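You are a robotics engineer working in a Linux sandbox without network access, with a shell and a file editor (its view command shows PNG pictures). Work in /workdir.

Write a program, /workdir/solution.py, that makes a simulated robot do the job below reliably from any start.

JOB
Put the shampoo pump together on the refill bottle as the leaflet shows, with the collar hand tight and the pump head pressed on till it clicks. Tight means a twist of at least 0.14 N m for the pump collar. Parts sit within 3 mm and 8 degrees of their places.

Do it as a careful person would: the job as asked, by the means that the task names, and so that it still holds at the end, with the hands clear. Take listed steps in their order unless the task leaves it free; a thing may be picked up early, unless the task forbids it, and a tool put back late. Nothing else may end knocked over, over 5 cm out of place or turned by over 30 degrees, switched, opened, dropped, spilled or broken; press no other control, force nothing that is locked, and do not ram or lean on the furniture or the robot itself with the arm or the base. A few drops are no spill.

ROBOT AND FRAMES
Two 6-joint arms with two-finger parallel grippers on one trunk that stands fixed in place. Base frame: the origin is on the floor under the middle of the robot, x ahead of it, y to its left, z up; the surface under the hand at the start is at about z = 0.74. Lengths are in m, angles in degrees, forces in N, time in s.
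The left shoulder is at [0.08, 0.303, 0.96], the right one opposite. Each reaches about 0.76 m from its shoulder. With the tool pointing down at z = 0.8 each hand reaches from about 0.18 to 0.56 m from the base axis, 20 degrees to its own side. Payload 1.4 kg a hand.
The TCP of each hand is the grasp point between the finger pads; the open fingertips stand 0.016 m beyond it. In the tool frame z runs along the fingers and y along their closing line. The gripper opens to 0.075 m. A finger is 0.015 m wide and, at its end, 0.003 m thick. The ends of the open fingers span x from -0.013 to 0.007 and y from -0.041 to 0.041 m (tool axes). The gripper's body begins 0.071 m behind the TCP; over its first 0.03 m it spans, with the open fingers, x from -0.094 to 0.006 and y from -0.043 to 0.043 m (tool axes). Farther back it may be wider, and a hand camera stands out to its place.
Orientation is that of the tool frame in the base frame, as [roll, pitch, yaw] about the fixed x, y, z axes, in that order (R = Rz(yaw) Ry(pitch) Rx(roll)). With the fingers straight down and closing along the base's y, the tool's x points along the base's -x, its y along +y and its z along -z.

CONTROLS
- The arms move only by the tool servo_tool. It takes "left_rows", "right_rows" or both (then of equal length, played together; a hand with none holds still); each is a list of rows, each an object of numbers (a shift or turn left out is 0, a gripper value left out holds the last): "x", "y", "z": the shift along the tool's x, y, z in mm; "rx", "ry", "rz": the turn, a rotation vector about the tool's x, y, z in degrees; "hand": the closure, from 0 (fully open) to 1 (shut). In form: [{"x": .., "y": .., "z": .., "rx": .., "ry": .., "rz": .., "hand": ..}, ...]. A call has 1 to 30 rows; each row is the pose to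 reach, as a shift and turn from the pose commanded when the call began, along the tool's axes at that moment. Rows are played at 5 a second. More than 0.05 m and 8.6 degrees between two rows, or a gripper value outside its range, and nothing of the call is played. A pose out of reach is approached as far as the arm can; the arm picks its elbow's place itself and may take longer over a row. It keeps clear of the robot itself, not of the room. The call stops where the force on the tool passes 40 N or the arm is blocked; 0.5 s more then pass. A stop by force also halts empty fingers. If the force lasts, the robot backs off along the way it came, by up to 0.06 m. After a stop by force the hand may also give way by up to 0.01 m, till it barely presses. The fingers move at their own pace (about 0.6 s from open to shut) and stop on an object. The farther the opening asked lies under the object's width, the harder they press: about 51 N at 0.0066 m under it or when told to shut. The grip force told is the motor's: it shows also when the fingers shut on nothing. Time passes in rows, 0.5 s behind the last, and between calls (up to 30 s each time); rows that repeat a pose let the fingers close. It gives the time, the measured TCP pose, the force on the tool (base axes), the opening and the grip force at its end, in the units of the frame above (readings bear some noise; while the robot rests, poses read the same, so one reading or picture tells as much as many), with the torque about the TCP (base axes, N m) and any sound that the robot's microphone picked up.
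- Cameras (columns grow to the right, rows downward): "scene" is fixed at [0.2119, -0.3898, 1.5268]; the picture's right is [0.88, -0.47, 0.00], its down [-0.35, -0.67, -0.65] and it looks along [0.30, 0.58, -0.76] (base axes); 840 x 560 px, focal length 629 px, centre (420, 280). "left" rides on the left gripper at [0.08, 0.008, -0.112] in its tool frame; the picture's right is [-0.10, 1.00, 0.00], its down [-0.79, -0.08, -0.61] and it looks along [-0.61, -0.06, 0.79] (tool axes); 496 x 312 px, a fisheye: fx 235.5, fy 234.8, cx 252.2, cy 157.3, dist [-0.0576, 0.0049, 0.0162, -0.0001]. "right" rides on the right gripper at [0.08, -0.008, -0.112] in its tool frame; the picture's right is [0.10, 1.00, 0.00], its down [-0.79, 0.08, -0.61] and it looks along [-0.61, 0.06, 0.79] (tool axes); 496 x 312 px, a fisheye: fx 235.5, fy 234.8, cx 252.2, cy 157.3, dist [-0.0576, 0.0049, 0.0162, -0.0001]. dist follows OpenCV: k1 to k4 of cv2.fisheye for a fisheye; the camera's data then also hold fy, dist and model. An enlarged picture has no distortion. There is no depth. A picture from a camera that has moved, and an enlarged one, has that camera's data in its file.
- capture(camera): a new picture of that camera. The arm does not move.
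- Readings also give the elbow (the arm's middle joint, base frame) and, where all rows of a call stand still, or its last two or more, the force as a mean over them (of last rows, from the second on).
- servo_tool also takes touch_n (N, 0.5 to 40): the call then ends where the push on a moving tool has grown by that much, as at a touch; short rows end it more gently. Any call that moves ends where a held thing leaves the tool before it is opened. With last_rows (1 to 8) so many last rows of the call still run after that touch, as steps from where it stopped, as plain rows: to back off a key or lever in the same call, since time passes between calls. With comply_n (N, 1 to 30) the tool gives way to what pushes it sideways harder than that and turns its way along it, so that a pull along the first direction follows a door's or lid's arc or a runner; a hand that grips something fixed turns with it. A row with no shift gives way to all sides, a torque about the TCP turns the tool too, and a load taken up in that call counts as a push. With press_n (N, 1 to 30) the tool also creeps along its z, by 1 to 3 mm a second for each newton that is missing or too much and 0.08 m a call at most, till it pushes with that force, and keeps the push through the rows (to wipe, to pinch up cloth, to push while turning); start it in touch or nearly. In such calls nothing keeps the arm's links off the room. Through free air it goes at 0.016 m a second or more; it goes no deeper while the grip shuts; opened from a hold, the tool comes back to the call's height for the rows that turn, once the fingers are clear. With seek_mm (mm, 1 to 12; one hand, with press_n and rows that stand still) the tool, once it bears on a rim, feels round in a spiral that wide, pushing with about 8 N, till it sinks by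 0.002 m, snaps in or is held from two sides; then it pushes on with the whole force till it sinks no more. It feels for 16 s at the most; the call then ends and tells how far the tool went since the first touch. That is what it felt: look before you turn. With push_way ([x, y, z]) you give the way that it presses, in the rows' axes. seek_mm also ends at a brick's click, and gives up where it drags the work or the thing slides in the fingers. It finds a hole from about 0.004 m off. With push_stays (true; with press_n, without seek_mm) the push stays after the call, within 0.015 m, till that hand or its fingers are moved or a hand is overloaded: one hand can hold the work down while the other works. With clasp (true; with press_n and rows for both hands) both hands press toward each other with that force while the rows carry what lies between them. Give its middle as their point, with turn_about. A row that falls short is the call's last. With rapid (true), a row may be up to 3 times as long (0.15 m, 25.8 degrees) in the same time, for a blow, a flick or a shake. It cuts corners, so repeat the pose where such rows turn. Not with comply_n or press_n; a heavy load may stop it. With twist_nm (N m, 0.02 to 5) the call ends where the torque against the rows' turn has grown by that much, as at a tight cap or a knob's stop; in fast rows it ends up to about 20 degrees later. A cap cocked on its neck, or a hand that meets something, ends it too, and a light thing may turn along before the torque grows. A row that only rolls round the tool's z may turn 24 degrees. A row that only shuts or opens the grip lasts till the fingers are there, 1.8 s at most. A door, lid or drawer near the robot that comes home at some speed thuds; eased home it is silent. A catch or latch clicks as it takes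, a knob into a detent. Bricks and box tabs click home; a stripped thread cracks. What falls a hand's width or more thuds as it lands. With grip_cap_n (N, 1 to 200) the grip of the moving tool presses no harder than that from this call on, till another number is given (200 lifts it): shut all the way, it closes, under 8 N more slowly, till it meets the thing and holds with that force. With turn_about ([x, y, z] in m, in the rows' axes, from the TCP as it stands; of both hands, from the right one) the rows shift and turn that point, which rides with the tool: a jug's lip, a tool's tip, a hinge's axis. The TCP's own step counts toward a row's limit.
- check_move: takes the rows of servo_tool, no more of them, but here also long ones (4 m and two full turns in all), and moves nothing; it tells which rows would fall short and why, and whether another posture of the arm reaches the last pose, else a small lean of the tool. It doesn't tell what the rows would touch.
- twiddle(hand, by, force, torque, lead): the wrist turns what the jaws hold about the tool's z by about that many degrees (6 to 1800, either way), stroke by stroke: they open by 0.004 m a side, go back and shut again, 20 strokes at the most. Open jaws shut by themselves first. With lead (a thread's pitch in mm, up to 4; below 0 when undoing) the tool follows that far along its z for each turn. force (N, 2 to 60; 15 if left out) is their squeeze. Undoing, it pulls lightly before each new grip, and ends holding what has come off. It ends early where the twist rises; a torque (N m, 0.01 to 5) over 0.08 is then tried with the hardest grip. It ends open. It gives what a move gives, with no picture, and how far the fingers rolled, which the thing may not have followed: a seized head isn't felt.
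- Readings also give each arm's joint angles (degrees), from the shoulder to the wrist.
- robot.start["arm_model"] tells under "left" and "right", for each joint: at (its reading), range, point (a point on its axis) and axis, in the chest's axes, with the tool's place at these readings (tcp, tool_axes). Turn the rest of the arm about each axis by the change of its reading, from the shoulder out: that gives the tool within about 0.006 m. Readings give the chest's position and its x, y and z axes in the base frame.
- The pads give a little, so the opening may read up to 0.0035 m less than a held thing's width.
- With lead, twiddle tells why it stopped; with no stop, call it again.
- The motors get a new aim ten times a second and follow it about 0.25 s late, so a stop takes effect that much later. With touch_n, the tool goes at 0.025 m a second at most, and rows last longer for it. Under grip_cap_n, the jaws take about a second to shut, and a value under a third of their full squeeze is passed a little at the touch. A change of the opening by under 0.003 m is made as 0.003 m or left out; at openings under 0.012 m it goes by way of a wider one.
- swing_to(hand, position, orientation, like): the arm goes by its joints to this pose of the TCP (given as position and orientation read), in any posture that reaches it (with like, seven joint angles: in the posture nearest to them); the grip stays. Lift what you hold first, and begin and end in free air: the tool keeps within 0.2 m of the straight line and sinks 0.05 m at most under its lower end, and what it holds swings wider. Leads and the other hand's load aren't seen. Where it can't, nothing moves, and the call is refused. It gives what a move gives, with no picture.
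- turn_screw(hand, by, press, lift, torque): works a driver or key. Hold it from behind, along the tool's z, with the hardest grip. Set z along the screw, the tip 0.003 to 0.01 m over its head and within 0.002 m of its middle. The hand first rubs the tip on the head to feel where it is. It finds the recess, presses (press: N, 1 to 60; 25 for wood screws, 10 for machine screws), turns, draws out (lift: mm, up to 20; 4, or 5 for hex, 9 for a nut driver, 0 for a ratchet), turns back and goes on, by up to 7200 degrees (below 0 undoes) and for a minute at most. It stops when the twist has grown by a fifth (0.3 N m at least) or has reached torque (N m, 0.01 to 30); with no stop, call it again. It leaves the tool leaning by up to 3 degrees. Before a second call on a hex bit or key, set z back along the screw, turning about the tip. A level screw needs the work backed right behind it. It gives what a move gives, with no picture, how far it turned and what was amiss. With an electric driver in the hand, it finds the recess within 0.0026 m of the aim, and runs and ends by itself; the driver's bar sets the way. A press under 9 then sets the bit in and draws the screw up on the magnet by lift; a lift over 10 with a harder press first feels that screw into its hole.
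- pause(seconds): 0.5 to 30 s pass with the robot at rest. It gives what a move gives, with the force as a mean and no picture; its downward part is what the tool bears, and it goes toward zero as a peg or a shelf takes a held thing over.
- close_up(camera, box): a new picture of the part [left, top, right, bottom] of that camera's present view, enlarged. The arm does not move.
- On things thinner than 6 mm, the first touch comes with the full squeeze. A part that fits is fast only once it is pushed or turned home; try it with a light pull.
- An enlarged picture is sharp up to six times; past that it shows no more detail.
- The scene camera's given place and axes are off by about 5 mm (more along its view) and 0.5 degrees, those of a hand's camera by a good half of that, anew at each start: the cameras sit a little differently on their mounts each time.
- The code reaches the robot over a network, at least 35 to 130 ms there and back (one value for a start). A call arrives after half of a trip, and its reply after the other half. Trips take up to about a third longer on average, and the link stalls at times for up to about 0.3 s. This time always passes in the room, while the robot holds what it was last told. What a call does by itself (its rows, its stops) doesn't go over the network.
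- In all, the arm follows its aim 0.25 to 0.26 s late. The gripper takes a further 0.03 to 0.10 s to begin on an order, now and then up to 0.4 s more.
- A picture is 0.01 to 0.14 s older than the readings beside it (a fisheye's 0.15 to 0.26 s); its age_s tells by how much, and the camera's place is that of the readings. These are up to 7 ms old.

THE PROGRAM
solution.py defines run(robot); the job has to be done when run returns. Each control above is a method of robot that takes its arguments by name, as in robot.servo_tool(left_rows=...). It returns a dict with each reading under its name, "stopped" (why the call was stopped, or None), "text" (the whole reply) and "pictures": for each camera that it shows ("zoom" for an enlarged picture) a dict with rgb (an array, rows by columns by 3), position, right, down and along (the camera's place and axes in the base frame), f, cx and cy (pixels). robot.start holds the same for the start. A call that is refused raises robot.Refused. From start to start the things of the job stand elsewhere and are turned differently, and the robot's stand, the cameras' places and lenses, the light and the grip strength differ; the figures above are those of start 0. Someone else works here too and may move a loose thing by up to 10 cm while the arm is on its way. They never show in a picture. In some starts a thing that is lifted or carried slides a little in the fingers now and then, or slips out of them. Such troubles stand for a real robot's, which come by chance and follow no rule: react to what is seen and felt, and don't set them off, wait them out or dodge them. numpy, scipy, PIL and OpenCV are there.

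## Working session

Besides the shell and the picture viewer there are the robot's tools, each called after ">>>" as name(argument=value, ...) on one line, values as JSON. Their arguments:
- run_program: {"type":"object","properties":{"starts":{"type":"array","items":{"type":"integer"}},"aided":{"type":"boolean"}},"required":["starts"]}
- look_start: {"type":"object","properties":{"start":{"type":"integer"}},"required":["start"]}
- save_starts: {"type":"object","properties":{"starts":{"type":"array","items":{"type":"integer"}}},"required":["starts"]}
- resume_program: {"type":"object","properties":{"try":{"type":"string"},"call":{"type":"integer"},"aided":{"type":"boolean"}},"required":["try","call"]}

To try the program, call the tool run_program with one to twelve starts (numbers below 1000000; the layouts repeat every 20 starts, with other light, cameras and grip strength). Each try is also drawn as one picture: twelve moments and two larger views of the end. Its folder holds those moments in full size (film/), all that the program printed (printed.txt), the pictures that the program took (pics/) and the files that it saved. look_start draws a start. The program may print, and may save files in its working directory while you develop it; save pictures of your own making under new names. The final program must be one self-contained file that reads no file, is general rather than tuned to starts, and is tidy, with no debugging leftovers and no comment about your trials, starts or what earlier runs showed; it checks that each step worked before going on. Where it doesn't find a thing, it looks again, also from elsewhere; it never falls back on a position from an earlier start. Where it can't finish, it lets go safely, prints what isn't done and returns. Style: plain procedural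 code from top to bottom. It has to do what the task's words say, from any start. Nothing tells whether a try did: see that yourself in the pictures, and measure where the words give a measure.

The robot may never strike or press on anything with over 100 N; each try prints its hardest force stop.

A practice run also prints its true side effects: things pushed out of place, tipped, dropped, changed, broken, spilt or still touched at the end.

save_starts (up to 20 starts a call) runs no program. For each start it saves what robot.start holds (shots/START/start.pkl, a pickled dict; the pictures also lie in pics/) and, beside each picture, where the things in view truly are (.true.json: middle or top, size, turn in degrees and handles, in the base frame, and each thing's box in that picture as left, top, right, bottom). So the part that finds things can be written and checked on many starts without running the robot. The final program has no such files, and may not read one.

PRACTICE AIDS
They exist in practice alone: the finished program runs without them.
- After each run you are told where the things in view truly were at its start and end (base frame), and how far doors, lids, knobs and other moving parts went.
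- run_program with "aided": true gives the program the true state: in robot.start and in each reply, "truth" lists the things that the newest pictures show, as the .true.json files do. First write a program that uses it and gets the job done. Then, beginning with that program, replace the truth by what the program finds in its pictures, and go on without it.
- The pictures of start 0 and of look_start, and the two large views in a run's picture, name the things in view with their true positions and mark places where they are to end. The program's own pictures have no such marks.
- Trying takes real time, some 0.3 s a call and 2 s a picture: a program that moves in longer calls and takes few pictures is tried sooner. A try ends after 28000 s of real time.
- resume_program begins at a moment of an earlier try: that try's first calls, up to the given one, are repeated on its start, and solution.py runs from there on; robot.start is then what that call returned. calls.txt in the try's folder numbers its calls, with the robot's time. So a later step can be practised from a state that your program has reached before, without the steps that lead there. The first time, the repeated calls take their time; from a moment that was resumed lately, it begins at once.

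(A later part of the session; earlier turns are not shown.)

```bash
cd /workdir; ls; wc -l src/*; cat src/a_base.py src/c_shape.py src/d_models.py
```

```text
build.py
data
dev
pics
runs
shots
solution.py
src
start0
survey.py
  172 src/a_base.py
  130 src/c_shape.py
   60 src/d_models.py
  143 src/e_fit.py
  184 src/f_robot.py
  121 src/h_calib.py
  212 src/i_find.py
   37 src/k_survey.py
 1059 total
"""Assemble the shampoo pump on its refill bottle. Lengths are in mm, angles in degrees."""
import itertools

import cv2
import numpy as np
from scipy.ndimage import map_coordinates
from scipy.sparse import coo_matrix
from scipy.sparse.csgraph import connected_components
from scipy.spatial import ConvexHull
from scipy.spatial.transform import Rotation

RAD = np.pi / 180
UP = np.array([0.0, 0.0, 1.0])
TABLE = 740.0


# ---------------------------------------------------------------- poses

def rot(vector):
    return Rotation.from_rotvec(np.asarray(vector, float) * RAD).as_matrix()


def rotvec(R):
    return Rotation.from_matrix(R[..., :3, :3]).as_rotvec() / RAD


def pose(R=np.eye(3), p=(0, 0, 0)):
    T = np.eye(4)
    T[:3, :3], T[:3, 3] = R[:3, :3], p
    return T


def shift(x=0.0, y=0.0, z=0.0):
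    return pose(p=(x, y, z))


def turn(axis, angle):
    i, j = (axis + 1) % 3, (axis + 2) % 3
    T = np.eye(4)
    T[i, i] = T[j, j] = np.cos(angle * RAD)
    T[j, i] = np.sin(angle * RAD)
    T[i, j] = -T[j, i]
    return T


def rx(angle):
    return turn(0, angle)


def ry(angle):
    return turn(1, angle)


def rz(angle):
    return turn(2, angle)


def inv(T):
    return pose(T[:3, :3].T, -T[:3, :3].T @ T[:3, 3])


def at(T, points):
    return np.asarray(points, float) @ T[:3, :3].T + T[:3, 3]


def norm(v):
    return np.sqrt(np.einsum("...i,...i", v, v))


def unit(v):
    v = np.asarray(v, float)
    return v / np.maximum(norm(v), 1e-9)[..., None]


def angle_between(a, b):
    return np.degrees(np.arccos(np.clip(unit(a) @ unit(b), -1, 1)))


def tipping(a, b):
    """The shortest rotation that takes direction a to direction b."""
    return rot(unit(np.cross(a, b) + [1e-9, 0, 0]) * angle_between(a, b))


def moved(T, frame, step):
    """T after a shift and a turn that are given in the axes of frame, about its origin."""
    return frame @ pose(rot(step[3:]), step[:3]) @ inv(frame) @ T


def nudged(T, step):
    """T after a shift and a turn about its own origin, in base axes."""
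    return moved(T, shift(*T[:3, 3]), step)


def gap(A, B):
    """The step that nudges A onto B."""
    return np.r_[B[:3, 3] - A[:3, 3], rotvec(B[:3, :3] @ A[:3, :3].T)]


def heading(v):
    return np.degrees(np.arctan2(v[1], v[0]))


def wrap(angle):
    return (angle + 180) % 360 - 180


# ---------------------------------------------------------------- arms

SIDE = {"left": 1, "right": -1}
OTHER = {"left": "right", "right": "left"}
LOW = np.array([-148.0, -88, 2, -88, 2, -118])
HIGH = np.array([173.0, 118, 175, 88, 178, 118])
SHOULDER, UPPER_ARM, FOREARM, ELBOW_BEND, WRIST = 20.0, 264.0, 252.3, 13.76, 74.0
HAND = np.array([44.0, 0, 166.3])
FLEX = np.array([0, 0.04, 0.15, 0.25, 0.55, 0])  # degrees of give per N m of weight


def chain(hand, q):
    """The tool pose at the joint angles q, with a point on each joint and its axis."""
    s = SIDE[hand]
    j1 = shift(60, 300 * s, 960) @ rz(-s * q[0])
    j2 = j1 @ shift(SHOULDER) @ ry(q[1])
    j3 = j2 @ shift(z=UPPER_ARM) @ ry(q[2] - ELBOW_BEND)
    j4 = j3 @ shift(z=FOREARM) @ ry(q[3] + ELBOW_BEND)
    j5 = j4 @ shift(z=WRIST) @ rx(-s * (q[4] - 90))
    j6 = j5 @ rz(-s * q[5])
    points = np.array([j[:3, 3] for j in (j1, j2, j3, j4, j5, j6)])
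    axes = np.array([-s * UP, j2[:3, 1], j2[:3, 1], j2[:3, 1], -s * j5[:3, 0], -s * j6[:3, 2]])
    return j6 @ shift(*HAND), points, axes


def forward(hand, q):
    return chain(hand, q)[0]


def inverse(hand, T):
    """Joint angles for the tool pose T, or None where it is out of reach."""
    s = SIDE[hand]
    w = at(T, -HAND) - [60, 300 * s, 960]
    swing = heading(w)
    z = rz(-swing)[:3, :3] @ T[:3, 2]
    pitch = np.degrees(np.arctan2(z[0], z[2])) % 360
    lean = np.degrees(np.arcsin(np.clip(z[1], -1, 1)))
    out = np.hypot(w[0], w[1]) - SHOULDER - WRIST * np.sin(pitch * RAD)
    up = w[2] - WRIST * np.cos(pitch * RAD)
    c = (out ** 2 + up ** 2 - UPPER_ARM ** 2 - FOREARM ** 2) / (2 * UPPER_ARM * FOREARM)
    if abs(c) > 1:
        return None
    elbow = np.arccos(c)
    q2 = np.degrees(np.arctan2(out, up) - np.arctan2(FOREARM * np.sin(elbow), UPPER_ARM + FOREARM * c))
    q3 = np.degrees(elbow) + ELBOW_BEND
    roll = heading((rz(swing) @ ry(pitch) @ rx(-lean))[:3, :3].T @ T[:3, 0])
    return np.array([-s * swing, q2, q3, pitch - q2 - q3, 90 + s * lean, -s * roll])


def sag(hand, q):
    """How far the arm's own weight bends each joint past its motor."""
    T, points, axes = chain(hand, q)
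    centres = np.vstack([(points[1:4] + points[2:5]) / 2, at(T, [[-44, 0, -140], [-40, 0, -90]])])
    weights = np.array([11.8, 9.8, 4.4, 3.9, 3.9]) * np.triu(np.ones((6, 5)), -1)
    lever = (weights @ centres - weights.sum(1)[:, None] * points) / 1000
    return FLEX * (lever[:, 0] * axes[:, 1] - lever[:, 1] * axes[:, 0])


def read_pose(reply, hand):
    R = Rotation.from_euler("xyz", reply[hand + "_orientation"], degrees=True).as_matrix()
    return pose(R, np.array(reply[hand + "_position"]) * 1000)


def read_joints(reply, hand):
    return np.delete(np.array(reply[hand + "_joint angles"], float), 2)



# ---------------------------------------------------------------- shapes

CELL = 0.25


def box(low, high):
    return np.array(list(itertools.product(*zip(low, high))), float)


def disc(radius, z, x=0.0, y=0.0, count=16):
    a = np.linspace(0, 2 * np.pi, count, endpoint=False)
    return np.c_[x + radius * np.cos(a), y + radius * np.sin(a), np.full(count, z)]


def stud(radius, low, high, x, y):
    return np.vstack([disc(radius, z, x, y, 10) for z in (low, high)])


def skin(corners, spacing):
    """Points spread over the faces of a convex block."""
    points = []
    for a, b, c in corners[ConvexHull(corners).simplices]:
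        n = int(max(norm(b - a), norm(c - a), norm(c - b)) / spacing) + 1
        points += [a + (i * (b - a) + j * (c - a)) / n for i in range(n + 1) for j in range(n + 1 - i)]
    points = np.array(points)
    return np.vstack([corners, points[np.unique((points // spacing), axis=0, return_index=True)[1]]])


def solid(colour, profile=(), blocks=(), spacing=1.5, wiry=False):
    """A body made of a closed (radius, height) profile turned about z and of convex blocks.

    Its edges are listed as rows of point, tangent and the normals of the two faces that meet there.
    """
    ring = np.array(profile, float).reshape(-1, 2)
    body = {"profile": ring, "normals": unit(np.roll(ring, -1, 0) - ring)[:, ::-1] * [1, -1],
            "planes": [], "spacing": spacing, "colour": colour, "wiry": wiry}
    body["pieces"] = [np.vstack([disc(*a), disc(*b)]) for a, b in zip(ring, ring[1:]) if a[1] != b[1]] + list(blocks)
    edges = []
    for (r, z), before, after in zip(ring, np.roll(body["normals"], 1, 0), body["normals"]):
        a = np.linspace(0, 2 * np.pi, int(2 * np.pi * r / spacing), endpoint=False)
        out = np.c_[np.cos(a), np.sin(a), 0 * a]
        edges.append(np.stack([out * r + UP * z, np.cross(UP, out), out * before[0] + UP * before[1],
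                               out * after[0] + UP * after[1]], 1))
    if len(ring):
        body["field"] = profile_field(ring)
    for corners in blocks:
        hull = ConvexHull(corners)
        normals = hull.equations[:, :3]
        body["planes"].append(np.unique(hull.equations.round(4), axis=0))
        for face, k in np.ndindex(hull.neighbors.shape):
            other = hull.neighbors[face, k]
            if face < other and normals[face] @ normals[other] < 0.9999:
                a, b = hull.points[np.delete(hull.simplices[face], k)]
                edges.append([[p, unit(b - a), normals[face], normals[other]] for p in dots(a, b, spacing)])
    edges = np.concatenate(edges)
    body["edges"] = edges[distance(body, edges[:, 0] + 0.4 * (edges[:, 2] + edges[:, 3])) > 0.1]
    body["middle"] = (edges[:, 0].min(0) + edges[:, 0].max(0)) / 2
    body["radius"] = norm(edges[:, 0] - body["middle"]).max()
    return body


def dots(a, b, spacing):
    count = max(int(norm(b - a) / spacing + 0.5), 1)
    return a + (np.arange(count)[:, None] + 0.5) / count * (b - a)


def profile_field(ring):
    """Signed distances to a profile on a grid that reaches 5 mm beyond it."""
    r, z = np.meshgrid(np.arange(0, ring[:, 0].max() + 5, CELL), np.arange(-5, ring[:, 1].max() + 5, CELL))
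    grid = np.stack([r, z], -1)
    nearest, inside = np.full(r.shape, np.inf), np.zeros(r.shape, bool)
    for a, b in zip(ring, np.roll(ring, -1, 0)):
        if a[0] or b[0]:
            t = np.clip((grid - a) @ (b - a) / ((b - a) @ (b - a)), 0, 1)
            nearest = np.minimum(nearest, norm(grid - a - t[..., None] * (b - a)))
        if a[1] != b[1]:
            inside ^= ((a[1] > z) != (b[1] > z)) & (r < a[0] + (z - a[1]) * (b[0] - a[0]) / (b[1] - a[1]))
    return np.where(inside, -nearest, nearest)


def distance(body, points):
    """Signed distance from points in the body's frame to the body."""
    d = np.full(points.shape[:-1], np.inf)
    if "field" in body:
        r, z = np.hypot(points[..., 0], points[..., 1]) / CELL, (points[..., 2] + 5) / CELL
        rows, columns = body["field"].shape
        i, j = np.minimum(np.maximum(z, 0), rows - 1), np.minimum(r, columns - 1)
        d = body["field"][(i + 0.5).astype(int), (j + 0.5).astype(int)] + 0.9 * CELL * np.hypot(z - i, r - j)
    for planes in body["planes"]:
        d = np.minimum(d, (points @ planes[:, :3].T + planes[:, 3]).max(-1))
    return d


def outline(body, eye):
    """The edges that face an eye in the body's frame: points, tangents, outward ways, and which are contours."""
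    point, tangent, first, second = body["edges"].transpose(1, 0, 2)
    sight = unit(eye - point)
    a, b = (sight * first).sum(1), (sight * second).sum(1)
    contour = (a > 0) != (b > 0)
    keep = contour | ((np.minimum(a, b) > 0.2) & ((first * second).sum(1) < 0.8))
    rows = [(point[keep], tangent[keep], (first + second)[keep], contour[keep])]
    ring, away = body["profile"], np.hypot(eye[0], eye[1])
    for start, end, (out, up) in zip(ring, np.roll(ring, -1, 0), body["normals"]):
        c = (out * start[0] + up * (start[1] - eye[2])) / (out * away + 1e-9)
        if out > 0.05 and abs(c) < 1:
            along = dots(start, end, body["spacing"])
            for a in heading(eye) * RAD + np.arccos(c) * np.array([-1, 1]):
                frame, ones = np.array([[np.cos(a), np.sin(a), 0], UP]), np.ones((len(along), 1))
                rows.append((along @ frame, ones * ([-up, out] @ frame), ones * ([out, up] @ frame), ones[:, 0] > 0))
    return [np.concatenate(column) for column in zip(*rows)]


def hidden(points, eye, body, T, margin):
    """Which points have the body at T, grown by margin, between them and the eye."""
    points, eye = at(inv(T), points), at(inv(T), eye)
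    way, length = unit(eye - points), norm(eye - points)
    nearest = ((body["middle"] - points) * way).sum(1)
    half = (body["radius"] + max(margin, 0)) ** 2 - norm(body["middle"] - points) ** 2 + nearest ** 2
    half = np.sqrt(np.maximum(half, 0))
    t, end = np.maximum(nearest - half, 0.7), np.minimum(nearest + half, length)
    blocked = np.zeros(len(points), bool)
    live = np.flatnonzero(t < end)
    while len(live):
        d = distance(body, points[live] + t[live, None] * way[live]) - margin
        blocked[live[d < 0]] = True
        t[live] += np.maximum(d, 1.2)
        live = live[(d >= 0) & (t[live] < end[live])]
    return blocked


# ---------------------------------------------------------------- the things and the grippers

def sphere(radius, height):
    return [(radius * np.sin(a * RAD) * (a < 180), height - radius * np.cos(a * RAD)) for a in range(0, 181, 20)]


# Each body stands on z = 0 the way up that it is built in. The nozzle, and the bottle's label turned by 90, face x.
VALVE_BOARD = [box((-85, -75, 0), (85, 75, 8)), box((-15.5, 25, 7), (15.5, 56, 80))]
PLUNGER_BOARD = [box((-80, -75, 0), (80, 75, 8))]
BODIES = {
    "bottle": solid("amber", [(0, 0), (26.5, 0), (28.6, 2.5), (28.6, 84), (27.6, 89.4), (22.4, 98), (18.5, 104.3),
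                              (18.5, 122), (16.3, 122), (16.3, 3), (0, 3)], spacing=2.5),
    "seal": solid("red", [(12.7, 0), (14.2, 0), (15.6, 1.4), (15.6, 6), (18.5, 6), (18.5, 11), (13.7, 11),
                          (12.7, 10)]),
    "barrel": solid("white", [(0, 0), (2.4, 0), (3.5, 1), (3.5, 69), (9, 69), (12.25, 74), (12.25, 119), (18.3, 119),
                              (18.3, 123), (13, 123), (13, 131), (11, 131), (9.9, 129.8), (9.9, 75), (0, 75)]),
    "ball": solid("grey", sphere(6.5, 6.5)),
    "spring": solid("white", [(0, 0), (8.9, 0), (8.9, 29.8), (0, 29.8)], wiry=True),
    "piston": solid("blue", [(0, 0), (7.8, 0), (9, 1.2), (9, 11), (8, 11.7), (5.9, 11.7), (5.9, 48.5), (4.5, 50),
                             (0, 50)]),
    "collar": solid("black", [(20, 0), (22.9, 0), (22.9, 30.5), (22, 33.3), (21, 35.5), (6.6, 35.5), (6.6, 32.3),
                              (20, 32.3)]),
    "head": solid("black", [(6.2, 0), (10.4, 0), (10.4, 12.4), (14, 12.4), (14, 21.8), (12, 24), (0, 24), (0, 12),
                            (6.2, 12)], [box((12, -4, 14), (46, 4, 21)), box((39.5, -2.2, 8), (44, 2.2, 15))]),
    "valve board": solid("pine", blocks=VALVE_BOARD + [stud(6, 7, 16, 56, 32), stud(11.5, 7, 12, -51, -39)], spacing=8),
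    "plunger board": solid("pine", blocks=PLUNGER_BOARD + [stud(6, 7, 16, -22, -42), stud(15, 7, 16, -43, 40)],
                           spacing=8),
}
# What a camera makes out. Of the mirror-bright ball, that is the grey patch where it reflects the room.
LOOKS = {**BODIES, "ball": solid("grey", sphere(4.6, 8.9), spacing=1),
         "valve board": solid("pine", blocks=VALVE_BOARD, spacing=5),
         "plunger board": solid("pine", blocks=PLUNGER_BOARD, spacing=5)}
POST = solid("pine", blocks=VALVE_BOARD[1:], spacing=8)
PARTS = ["seal", "barrel", "ball", "spring", "piston", "collar", "head"]
BOARDS = ["valve board", "plunger board"]

OPEN = 75.0
# A finger's cross-sections in the tool frame: z, x from and to, thickness.
SECTIONS = [(15.5, -4.2, 4.4, 0.8), (14, -5.4, 6.1, 2.5), (-0.5, -18.3, 6.1, 5.1), (-12.5, -31, 6, 7.4),
            (-32.5, -51, 9.5, 13), (-48, -80, 13, 22), (-53, -94, 15, 27), (-64, -94, 15, 27)]


def finger_blocks(side):
    cuts = [[(x, side * y, z) for x in (low, high) for y in (0, thick)] for z, low, high, thick in SECTIONS]
    return [np.array(sum(cuts[a:b], []), float) for a, b in ((0, 3), (2, 4), (3, 5), (4, 6), (5, 8))]


PALM_BLOCKS = [box((-94, -45, -88), (8, 45, -62)), stud(31, -170, -86, -44, 0), box((-96, -25, -122), (-70, 25, -86))]
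CAMERA_BLOCKS = [box((-20, -14, -132), (70, 14, -114)), box((64, -25, -134), (100, 25, -96))]
PALM = solid("black", blocks=PALM_BLOCKS, spacing=20)
CAMERA = solid("black", blocks=CAMERA_BLOCKS, spacing=20)
FINGERS = {side: solid("black", blocks=finger_blocks(side), spacing=6) for side in (-1, 1)}
FINGERTIPS = {side: solid("black", blocks=finger_blocks(side)[:2], spacing=0.6) for side in (-1, 1)}
for fingertip in FINGERTIPS.values():
    fingertip["edges"] = fingertip["edges"][fingertip["edges"][:, 0, 2] > -5]
PALM_SKIN = np.vstack([skin(block, 14) for block in PALM_BLOCKS + CAMERA_BLOCKS])
FINGER_SKIN = np.vstack([skin(block, spacing) for block, spacing in zip(finger_blocks(1), (3, 5, 7, 10, 12))])
TIPS = shift(z=12)
```

```bash
cd /workdir; cat src/e_fit.py src/f_robot.py
```

```text
# ---------------------------------------------------------------- fitting models to pictures

def ramp(x, low, high):
    return np.minimum(np.maximum((x - low) / (high - low), 0), 1)


def tones(rgb):
    """Redness, blueness and brightness, as logarithms. Where red is burnt out, it is judged by the blue."""
    logs = np.log(np.asarray(rgb, np.float32) + 4)
    red, blue = logs[..., 0] - logs[..., 1], logs[..., 2] - logs[..., 1]
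    return np.stack([np.where(rgb[..., 0] > 248, np.maximum(red, -0.72 * blue), red), blue, logs[..., 1]], -1)


def table_tones(rgb, usual):
    """The table's tones in one picture: the camera's usual ones, at the brightness of this exposure."""
    sample = tones(rgb[::8, ::8]).reshape(-1, 3)
    light = sample[(norm(sample[:, :2] - usual[:2]) < 0.09) & (abs(sample[:, 2] - usual[2]) < 0.6), 2]
    return np.array([*usual[:2], np.median(np.r_[light, np.full(150, usual[2])])], np.float32)


def likeness(colour, rgb, table):
    """How well pixels match a named colour, from 0 to 1, judged against the table's tones."""
    red, blue, light = np.moveaxis(tones(rgb) - table, -1, 0)
    cool = blue - red
    if colour == "red":
        return ramp(np.minimum(red, red + blue + 0.1), 0.15, 0.35)
    if colour == "blue":
        return ramp(cool, 0.6, 0.85)
    if colour == "amber":
        return ramp(cool, -0.18, -0.38) * ramp(red + blue, 0.3, 0.15)
    if colour == "pine":
        return (0.4 + 0.6 * ramp(red + 0.65 * blue, -0.015, -0.05)) * ramp(cool, 0.33, 0.23)
    grey = ramp(cool, 0.18, 0.33) * ramp(cool, 0.85, 0.65)
    if colour == "white":
        return grey * ramp(light, -0.7, -0.35)
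    if colour == "black":
        dark = ramp(light, -0.65, -1.0) * ramp(abs(cool - 0.25), 0.65, 0.45)
        return np.maximum(dark, grey * ramp(light, 0.25, -0.05))
    return grey


def project(view, points):
    p = at(inv(view["T"]), points)
    return p[..., :2] / np.maximum(p[..., 2:], 1) * view["f"] + [view["cx"] - 0.5, view["cy"] - 0.5]


def visible_edges(view, body, T, others):
    """A body's edge points that the view shows, with tangents, outward ways and which lie on the silhouette."""
    eye = view["T"][:3, 3]
    points, tangents, outward, contour = outline(body, at(inv(T), eye))
    points, tangents, outward = at(T, points), tangents @ T[:3, :3].T, unit(outward @ T[:3, :3].T)
    across = np.cross(tangents, unit(points - eye))
    pixels = project(view, points)
    keep = np.flatnonzero((norm(across) > 0.3) & ((pixels > 6) & (pixels < len(view["rgb"]) - 7)).all(1))
    across = unit(across) * np.sign((across * outward).sum(1))[:, None]
    keep = keep[~hidden(points[keep] + 0.3 * outward[keep], eye, body, T, -0.1)]
    for other, place, margin in others:
        keep = keep[~hidden(points[keep] + unit(eye - points[keep]) * margin, eye, other, place, margin)]
    beyond = points[keep] + 0.7 * across[keep]
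    free = contour[keep] & ~hidden(beyond + (beyond - eye), eye, body, T, 0)
    return points[keep], tangents[keep], across[keep], free


def edge_offsets(view, body, points, tangents, across, free, reach):
    """How far across each edge point the picture's edge lies, and how convincing it is."""
    pixels = project(view, points)
    step = project(view, points + across) - pixels
    along = project(view, points + tangents) - pixels
    s = np.linspace(-1, 1, 31) * max(1.3 * reach, 7 / np.median(norm(step)))
    beside = np.linspace(-2.4, 2.4, 11) if body["wiry"] else np.array([-0.3, 0, 0.3]) * body["spacing"]
    grid = pixels[:, None] + s[:, None] * step[:, None] + beside[:, None, None, None] * along[:, None]
    rgb = cv2.remap(view["rgb"], grid.reshape(-1, len(s), 2).astype(np.float32), None, cv2.INTER_LINEAR,
                    borderMode=cv2.BORDER_REPLICATE).reshape(len(beside), len(points), len(s), 3)
    if body["wiry"]:
        like = likeness(body["colour"], rgb, view["table"]).max(0)
        rgb = 60 * like[..., None]
    else:
        rgb = rgb.mean(0)
        like = likeness(body["colour"], rgb, view["table"])
    slope = norm(rgb[:, 4:-2] + rgb[:, 5:-1] - rgb[:, 1:-5] - rgb[:, 2:-4]) / 2
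    within, without = (like[:, :-6] + like[:, 1:-5]) / 2, (like[:, 5:-1] + like[:, 6:]) / 2
    gate = np.where(free[:, None], within * (1 - 0.75 * without) + 0.06, 0.4 * within * without + 0.02)
    clear = np.maximum(slope - np.quantile(slope, 0.25, axis=1)[:, None], 0)
    merit = (gate * clear ** 2 / (clear ** 2 + 100))[:, 1:-1]
    merit *= (slope[:, 1:-1] >= slope[:, :-2]) & (slope[:, 1:-1] >= slope[:, 2:])
    k = (merit * np.exp(-(s[4:-4] / s[-4]) ** 2) * clear[:, 1:-1] ** 0.3).argmax(1)
    rows = np.arange(len(k))
    a, b, c = slope[rows, k], slope[rows, k + 1], slope[rows, k + 2]
    return s[k + 4] + np.clip((a - c) / np.minimum(a - 2 * b + c, -1e-6) / 2, -1, 1) * (s[1] - s[0]), merit[rows, k]


def leverage(frame, points, across):
    """How far each of the six motions of a frame carries the points across their edges."""
    way = across @ frame[:3, :3]
    return np.c_[way, np.cross(at(inv(frame), points), way) * RAD]


def fit(views, guesses, others=(), reaches=(4, 3, 2, 1.4, 1, 1)):
    """Lay models onto their edges in several views at once.

    guesses maps a name to (body, pose, frame, doubt): doubt says how far the pose may be off along and about the
    axes of frame. Views taken from one stand of a camera share its error. Returns the poses; for each the
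    share of its visible silhouette that the pictures bear out (None where too little is in view); and the cameras.
    """
    stands = {view["stand"]: view for view in views}
    keys = list(guesses) + list(stands)
    doubt = np.concatenate([guess[3] for guess in guesses.values()] + [view["doubt"] for view in stands.values()])
    slot = {key: slice(6 * i, 6 * i + 6) for i, key in enumerate(keys)}
    x = np.zeros(len(doubt))
    for reach in reaches:
        poses = {name: moved(T, frame, x[slot[name]]) for name, (_, T, frame, _) in guesses.items()}
        rows, names = [], []
        for view, name in itertools.product(views, guesses):
            body, _, frame, _ = guesses[name]
            seen = dict(view, T=moved(view["T"], view["T"], x[slot[view["stand"]]]))
            rest = [(guesses[other][0], poses[other], 0) for other in guesses if other != name]
            points, tangents, across, free = visible_edges(seen, body, poses[name], [*view["hands"], *others, *rest])
            if len(points) < 4:
                continue
            offset, merit = edge_offsets(seen, body, points, tangents, across, free, reach)
            J = np.zeros((len(points), len(x)))
            J[:, slot[name]] = leverage(frame, points, across)
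            J[:, slot[view["stand"]]] = -leverage(view["T"], points, across)
            pixel = norm(points - seen["T"][:3, 3]) / view["f"]
            rows.append(np.c_[offset + J @ x, merit * (free | (reach < 2.5)), pixel, free, J])
            names += [name] * len(points)
        if not rows:
            return poses, dict.fromkeys(guesses), {stand: view["T"] for stand, view in stands.items()}
        rows = np.concatenate(rows)
        (target, merit, pixel, free), J = rows[:, :4].T, rows[:, 4:]
        for width in (1, 0.5, 0.3, 0.2):
            scale = np.hypot(width * reach, pixel)
            weight = merit / (1 + ((target - J @ x) / scale) ** 2) ** 2 / (0.1 + (0.2 * reach) ** 2 + pixel ** 2)
            x = np.linalg.solve(J.T @ (J * weight[:, None]) + np.diag(doubt ** -2.0), J.T @ (weight * target))
    agrees = ramp(merit, 0.1, 0.4) * (abs(target - J @ x) < 0.45 + pixel)
    support = {}
    for name in guesses:
        own = (np.array(names) == name) & (free > 0)
        support[name] = agrees[own].mean() if own.sum() >= 12 else None
    return ({name: moved(T, frame, x[slot[name]]) for name, (_, T, frame, _) in guesses.items()}, support,
            {stand: moved(view["T"], view["T"], x[slot[stand]]) for stand, view in stands.items()})


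# ---------------------------------------------------------------- driving the arms

PLAY = np.array([0.27, 0.66, 0.5, 0.45, 0.42, 0.4])  # how far friction lets each joint trail its command
DROOP = np.array([0, 0, 0.17, 0, 0, 0])
JAWS = shift(y=1.2)  # the middle between the fingers, seen from the tool frame

arms = {}    # for each hand: its calibration, its last readings, its command and what it holds
places = {}  # the pose of each thing that is not in a hand
fixed = {}   # bodies that are only to be kept clear of


def true_pose(hand, q):
    """Where the jaws really are when the motors read q."""
    arm = arms[hand]
    return arm["base"] @ forward(hand, q + arm["offset"] + sag(hand, q)) @ JAWS


def tool(hand):
    return true_pose(hand, arms[hand]["q"])


def joints_for(hand, T, spare=2.0):
    """The motor angles that bring the jaws to T, or None where a joint would have less than spare left."""
    q = inverse(hand, inv(arms[hand]["base"]) @ T @ inv(JAWS))
    if q is None:
        return None
    q = q - arms[hand]["offset"]
    if (q < LOW + spare).any() or (q > HIGH - spare).any() or q[2] < ELBOW_BEND + 8 + spare:
        return None
    return q - sag(hand, q)


def note(reply):
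    for hand, arm in arms.items():
        q = inverse(hand, read_pose(reply, hand))
        arm["q"] = read_joints(reply, hand) if q is None else q
        arm["opening"] = reply[hand + "_grip_width"] * 1000
    return reply


def ease(robot, hand):
    """Set the hand's command to where the hand is, so that it is known again and presses on nothing."""
    arm = arms[hand]
    arm["command"] = q = arm["q"]
    T = forward(hand, q)
    angles = Rotation.from_matrix(T[:3, :3]).as_euler("xyz", degrees=True)
    try:
        note(robot.swing_to(hand=hand, position=(T[:3, 3] / 1000).tolist(), orientation=angles.tolist(),
                            like=np.insert(q, 2, 0).tolist()))
    except robot.Refused:
        pass


def command(robot, paths, **options):
    """Send joint commands, one row each, for one or both hands. Returns the last reply."""
    count = max(len(path) for path in paths.values())
    for first in range(0, count, 30):
        rows = {}
        for hand, path in paths.items():
            start = inv(forward(hand, arms[hand]["command"]))
            part = [path[min(i, len(path) - 1)] for i in range(first, min(first + 30, count))]
            steps = [start @ forward(hand, q) for q in part]
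            rows[hand + "_rows"] = [dict(zip(("x", "y", "z", "rx", "ry", "rz"), np.r_[T[:3, 3], rotvec(T)].tolist()))
                                    for T in steps]
            arms[hand]["command"] = part[-1]
        reply = note(robot.servo_tool(**rows, **options))
        if reply["stopped"]:
            log("stopped:", reply["text"])  # DEBUG
            for hand in paths:
                ease(robot, hand)
            break
    return reply


def follow(robot, paths, **options):
    """Take the joints through these angles, leading each by its play. Returns the last reply."""
    commands = {}
    for hand, path in paths.items():
        arm = arms[hand]
        last, lead, commands[hand] = arm["q"], arm["command"] + DROOP - arm["q"], []
        for q in [*path, path[-1]]:
            lead = np.clip(lead + 8 * (q - last), -PLAY, PLAY)
            commands[hand].append(q - DROOP + lead)
            last = q
    return command(robot, commands, **options)


def paced(count):
    """Fractions of a way for count rows, starting and ending slowly."""
    t = np.arange(1, count + 1) / count
    return 0.45 * t + 0.55 * t * t * (3 - 2 * t)


def sweep(hand, start, end, speed=1.0):
    """Rows straight through joint space, none longer than a row may be."""
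    poses = [forward(hand, start + (end - start) * t) for t in np.linspace(0, 1, 9)]
    steps = np.array([gap(a, b) for a, b in zip(poses, poses[1:])])
    count = 8 * max(norm(steps[:, :3]).max() / 30, norm(steps[:, 3:]).max() / 5.6) / speed
    return [start + (end - start) * t for t in paced(int(count) + 1)]


def glide(robot, hand, goal, pace=12.0, **options):
    """Move the jaws on a straight line, pace mm a row. Returns whether nothing stopped them."""
    start = tool(hand)
    step = gap(start, goal)
    count = int(max(norm(step[:3]) / pace, norm(step[3:]) / 3)) + 1
    path = [joints_for(hand, nudged(start, step * t), -1) for t in paced(count)]
    path = list(itertools.takewhile(lambda q: q is not None, path))
    return bool(path) and not follow(robot, {hand: path}, **options)["stopped"] and len(path) == count


def settle(robot, hand, goal, within, point=TIPS[:3, 3]):
    """Trim the joints till a point that rides with the jaws is near its place."""
    arm, q = arms[hand], joints_for(hand, goal, -1)
    for _ in range(4):
        if q is None or norm((at(tool(hand), point) - at(goal, point)) * [1, 1, 0.6]) < within:
            return
        error, lead = q - arm["q"], arm["command"] + DROOP - arm["q"]
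        limit = np.where(error * lead > 0, np.clip(abs(lead), PLAY, PLAY + 0.5), PLAY)
        wanted = q - DROOP + np.clip(lead + 12 * error, -limit, limit)
        command(robot, {hand: [np.where(abs(error) > 0.06, wanted, arm["command"])] * 2})


def jaws(robot, hand, opening, force=None):
    """Open the jaws to a width, or shut them with a force."""
    options = {"grip_cap_n": force} if force else {}
    rows = [{"hand": float(np.clip(1 - opening / OPEN, 0, 1))}] * (4 if force else 1)
    return note(robot.servo_tool(**{hand + "_rows": rows}, **options))


# ---------------------------------------------------------------- taking pictures

def camera_pose(picture):
    u, _, v = np.linalg.svd(np.c_[picture["right"], picture["down"], picture["along"]])
    return pose(u @ v, np.array(picture["position"]) * 1000)


def bent(lens, angle):
    """How far from the middle of a fisheye picture, in focal lengths, a ray at this angle falls."""
    return angle * (1 + sum(k * angle ** (2 * i + 2) for i, k in enumerate(lens["dist"])))


def gripper(hand, T, opening, margin=0.0):
    """The bodies of a gripper with their poses and margins."""
    fingers = [(FINGERS[side], T @ shift(y=side * opening / 2), margin / 3) for side in (-1, 1)]
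    return fingers + [(PALM, T, margin)]


def locate_view(view):
    """Work out from a view's readings where its camera and the two grippers were."""
    hand, poses = view["hand"], {hand: true_pose(hand, q) for hand, (q, _) in view["readings"].items()}
    view["T"] = poses[hand] @ arms[hand]["mount"]
    view["hands"] = (gripper(hand, poses[hand], view["readings"][hand][1], 1.5)
                     + gripper(OTHER[hand], poses[OTHER[hand]], view["readings"][OTHER[hand]][1], 5)
                     + [(CAMERA, poses[OTHER[hand]], 5)])
    return view


def close_up(robot, hand, point, radius):
    """An enlarged picture from a hand's camera of what lies within radius of a point, or None if out of view."""
    arm = arms[hand]
    lens, p = arm["lens"], at(inv(tool(hand) @ arm["mount"]), point)
    height, width = lens["size"]
    middle = [lens["cx"], lens["cy"]] + lens["f"] * unit(p[:2]) * bent(lens, angle_between(p, UP) * RAD)
    if not (30 < middle[0] < width - 30 and 0 < middle[1] < height):
        return None
    half = np.clip(lens["f"] * np.arctan(radius / norm(p)), 41, 120)
    middle = np.clip(middle, half, [width - half, height - half])
    picture = robot.close_up(camera=hand, box=np.r_[middle - half, middle + half].round().astype(int).tolist())
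    picture = picture["pictures"]["zoom"]
    return locate_view({"rgb": cv2.GaussianBlur(picture["rgb"], (0, 0), 0.8), "f": picture["f"], "cx": picture["cx"],
                        "cy": picture["cy"], "hand": hand, "table": arm["table"], "stand": (hand, *arm["q"]),
                        "doubt": np.array([1, 1, 1, 0.12, 0.12, 0.12]),
                        "readings": {h: (a["q"], a["opening"]) for h, a in arms.items()}})


def aimed(hand, eye, target, roll=0.0, lift=18.0):
    """The pose of the jaws at which the camera sees the target from eye, clear of the fingers."""
    along = unit(np.asarray(target, float) - eye)
    right = unit(np.cross(UP, along + [1e-3, 0, 0]))
    right = unit(right - along * (right @ along))
    return pose(np.c_[right, np.cross(along, right), along], eye) @ rz(roll) @ rx(-lift) @ inv(arms[hand]["mount"])
```

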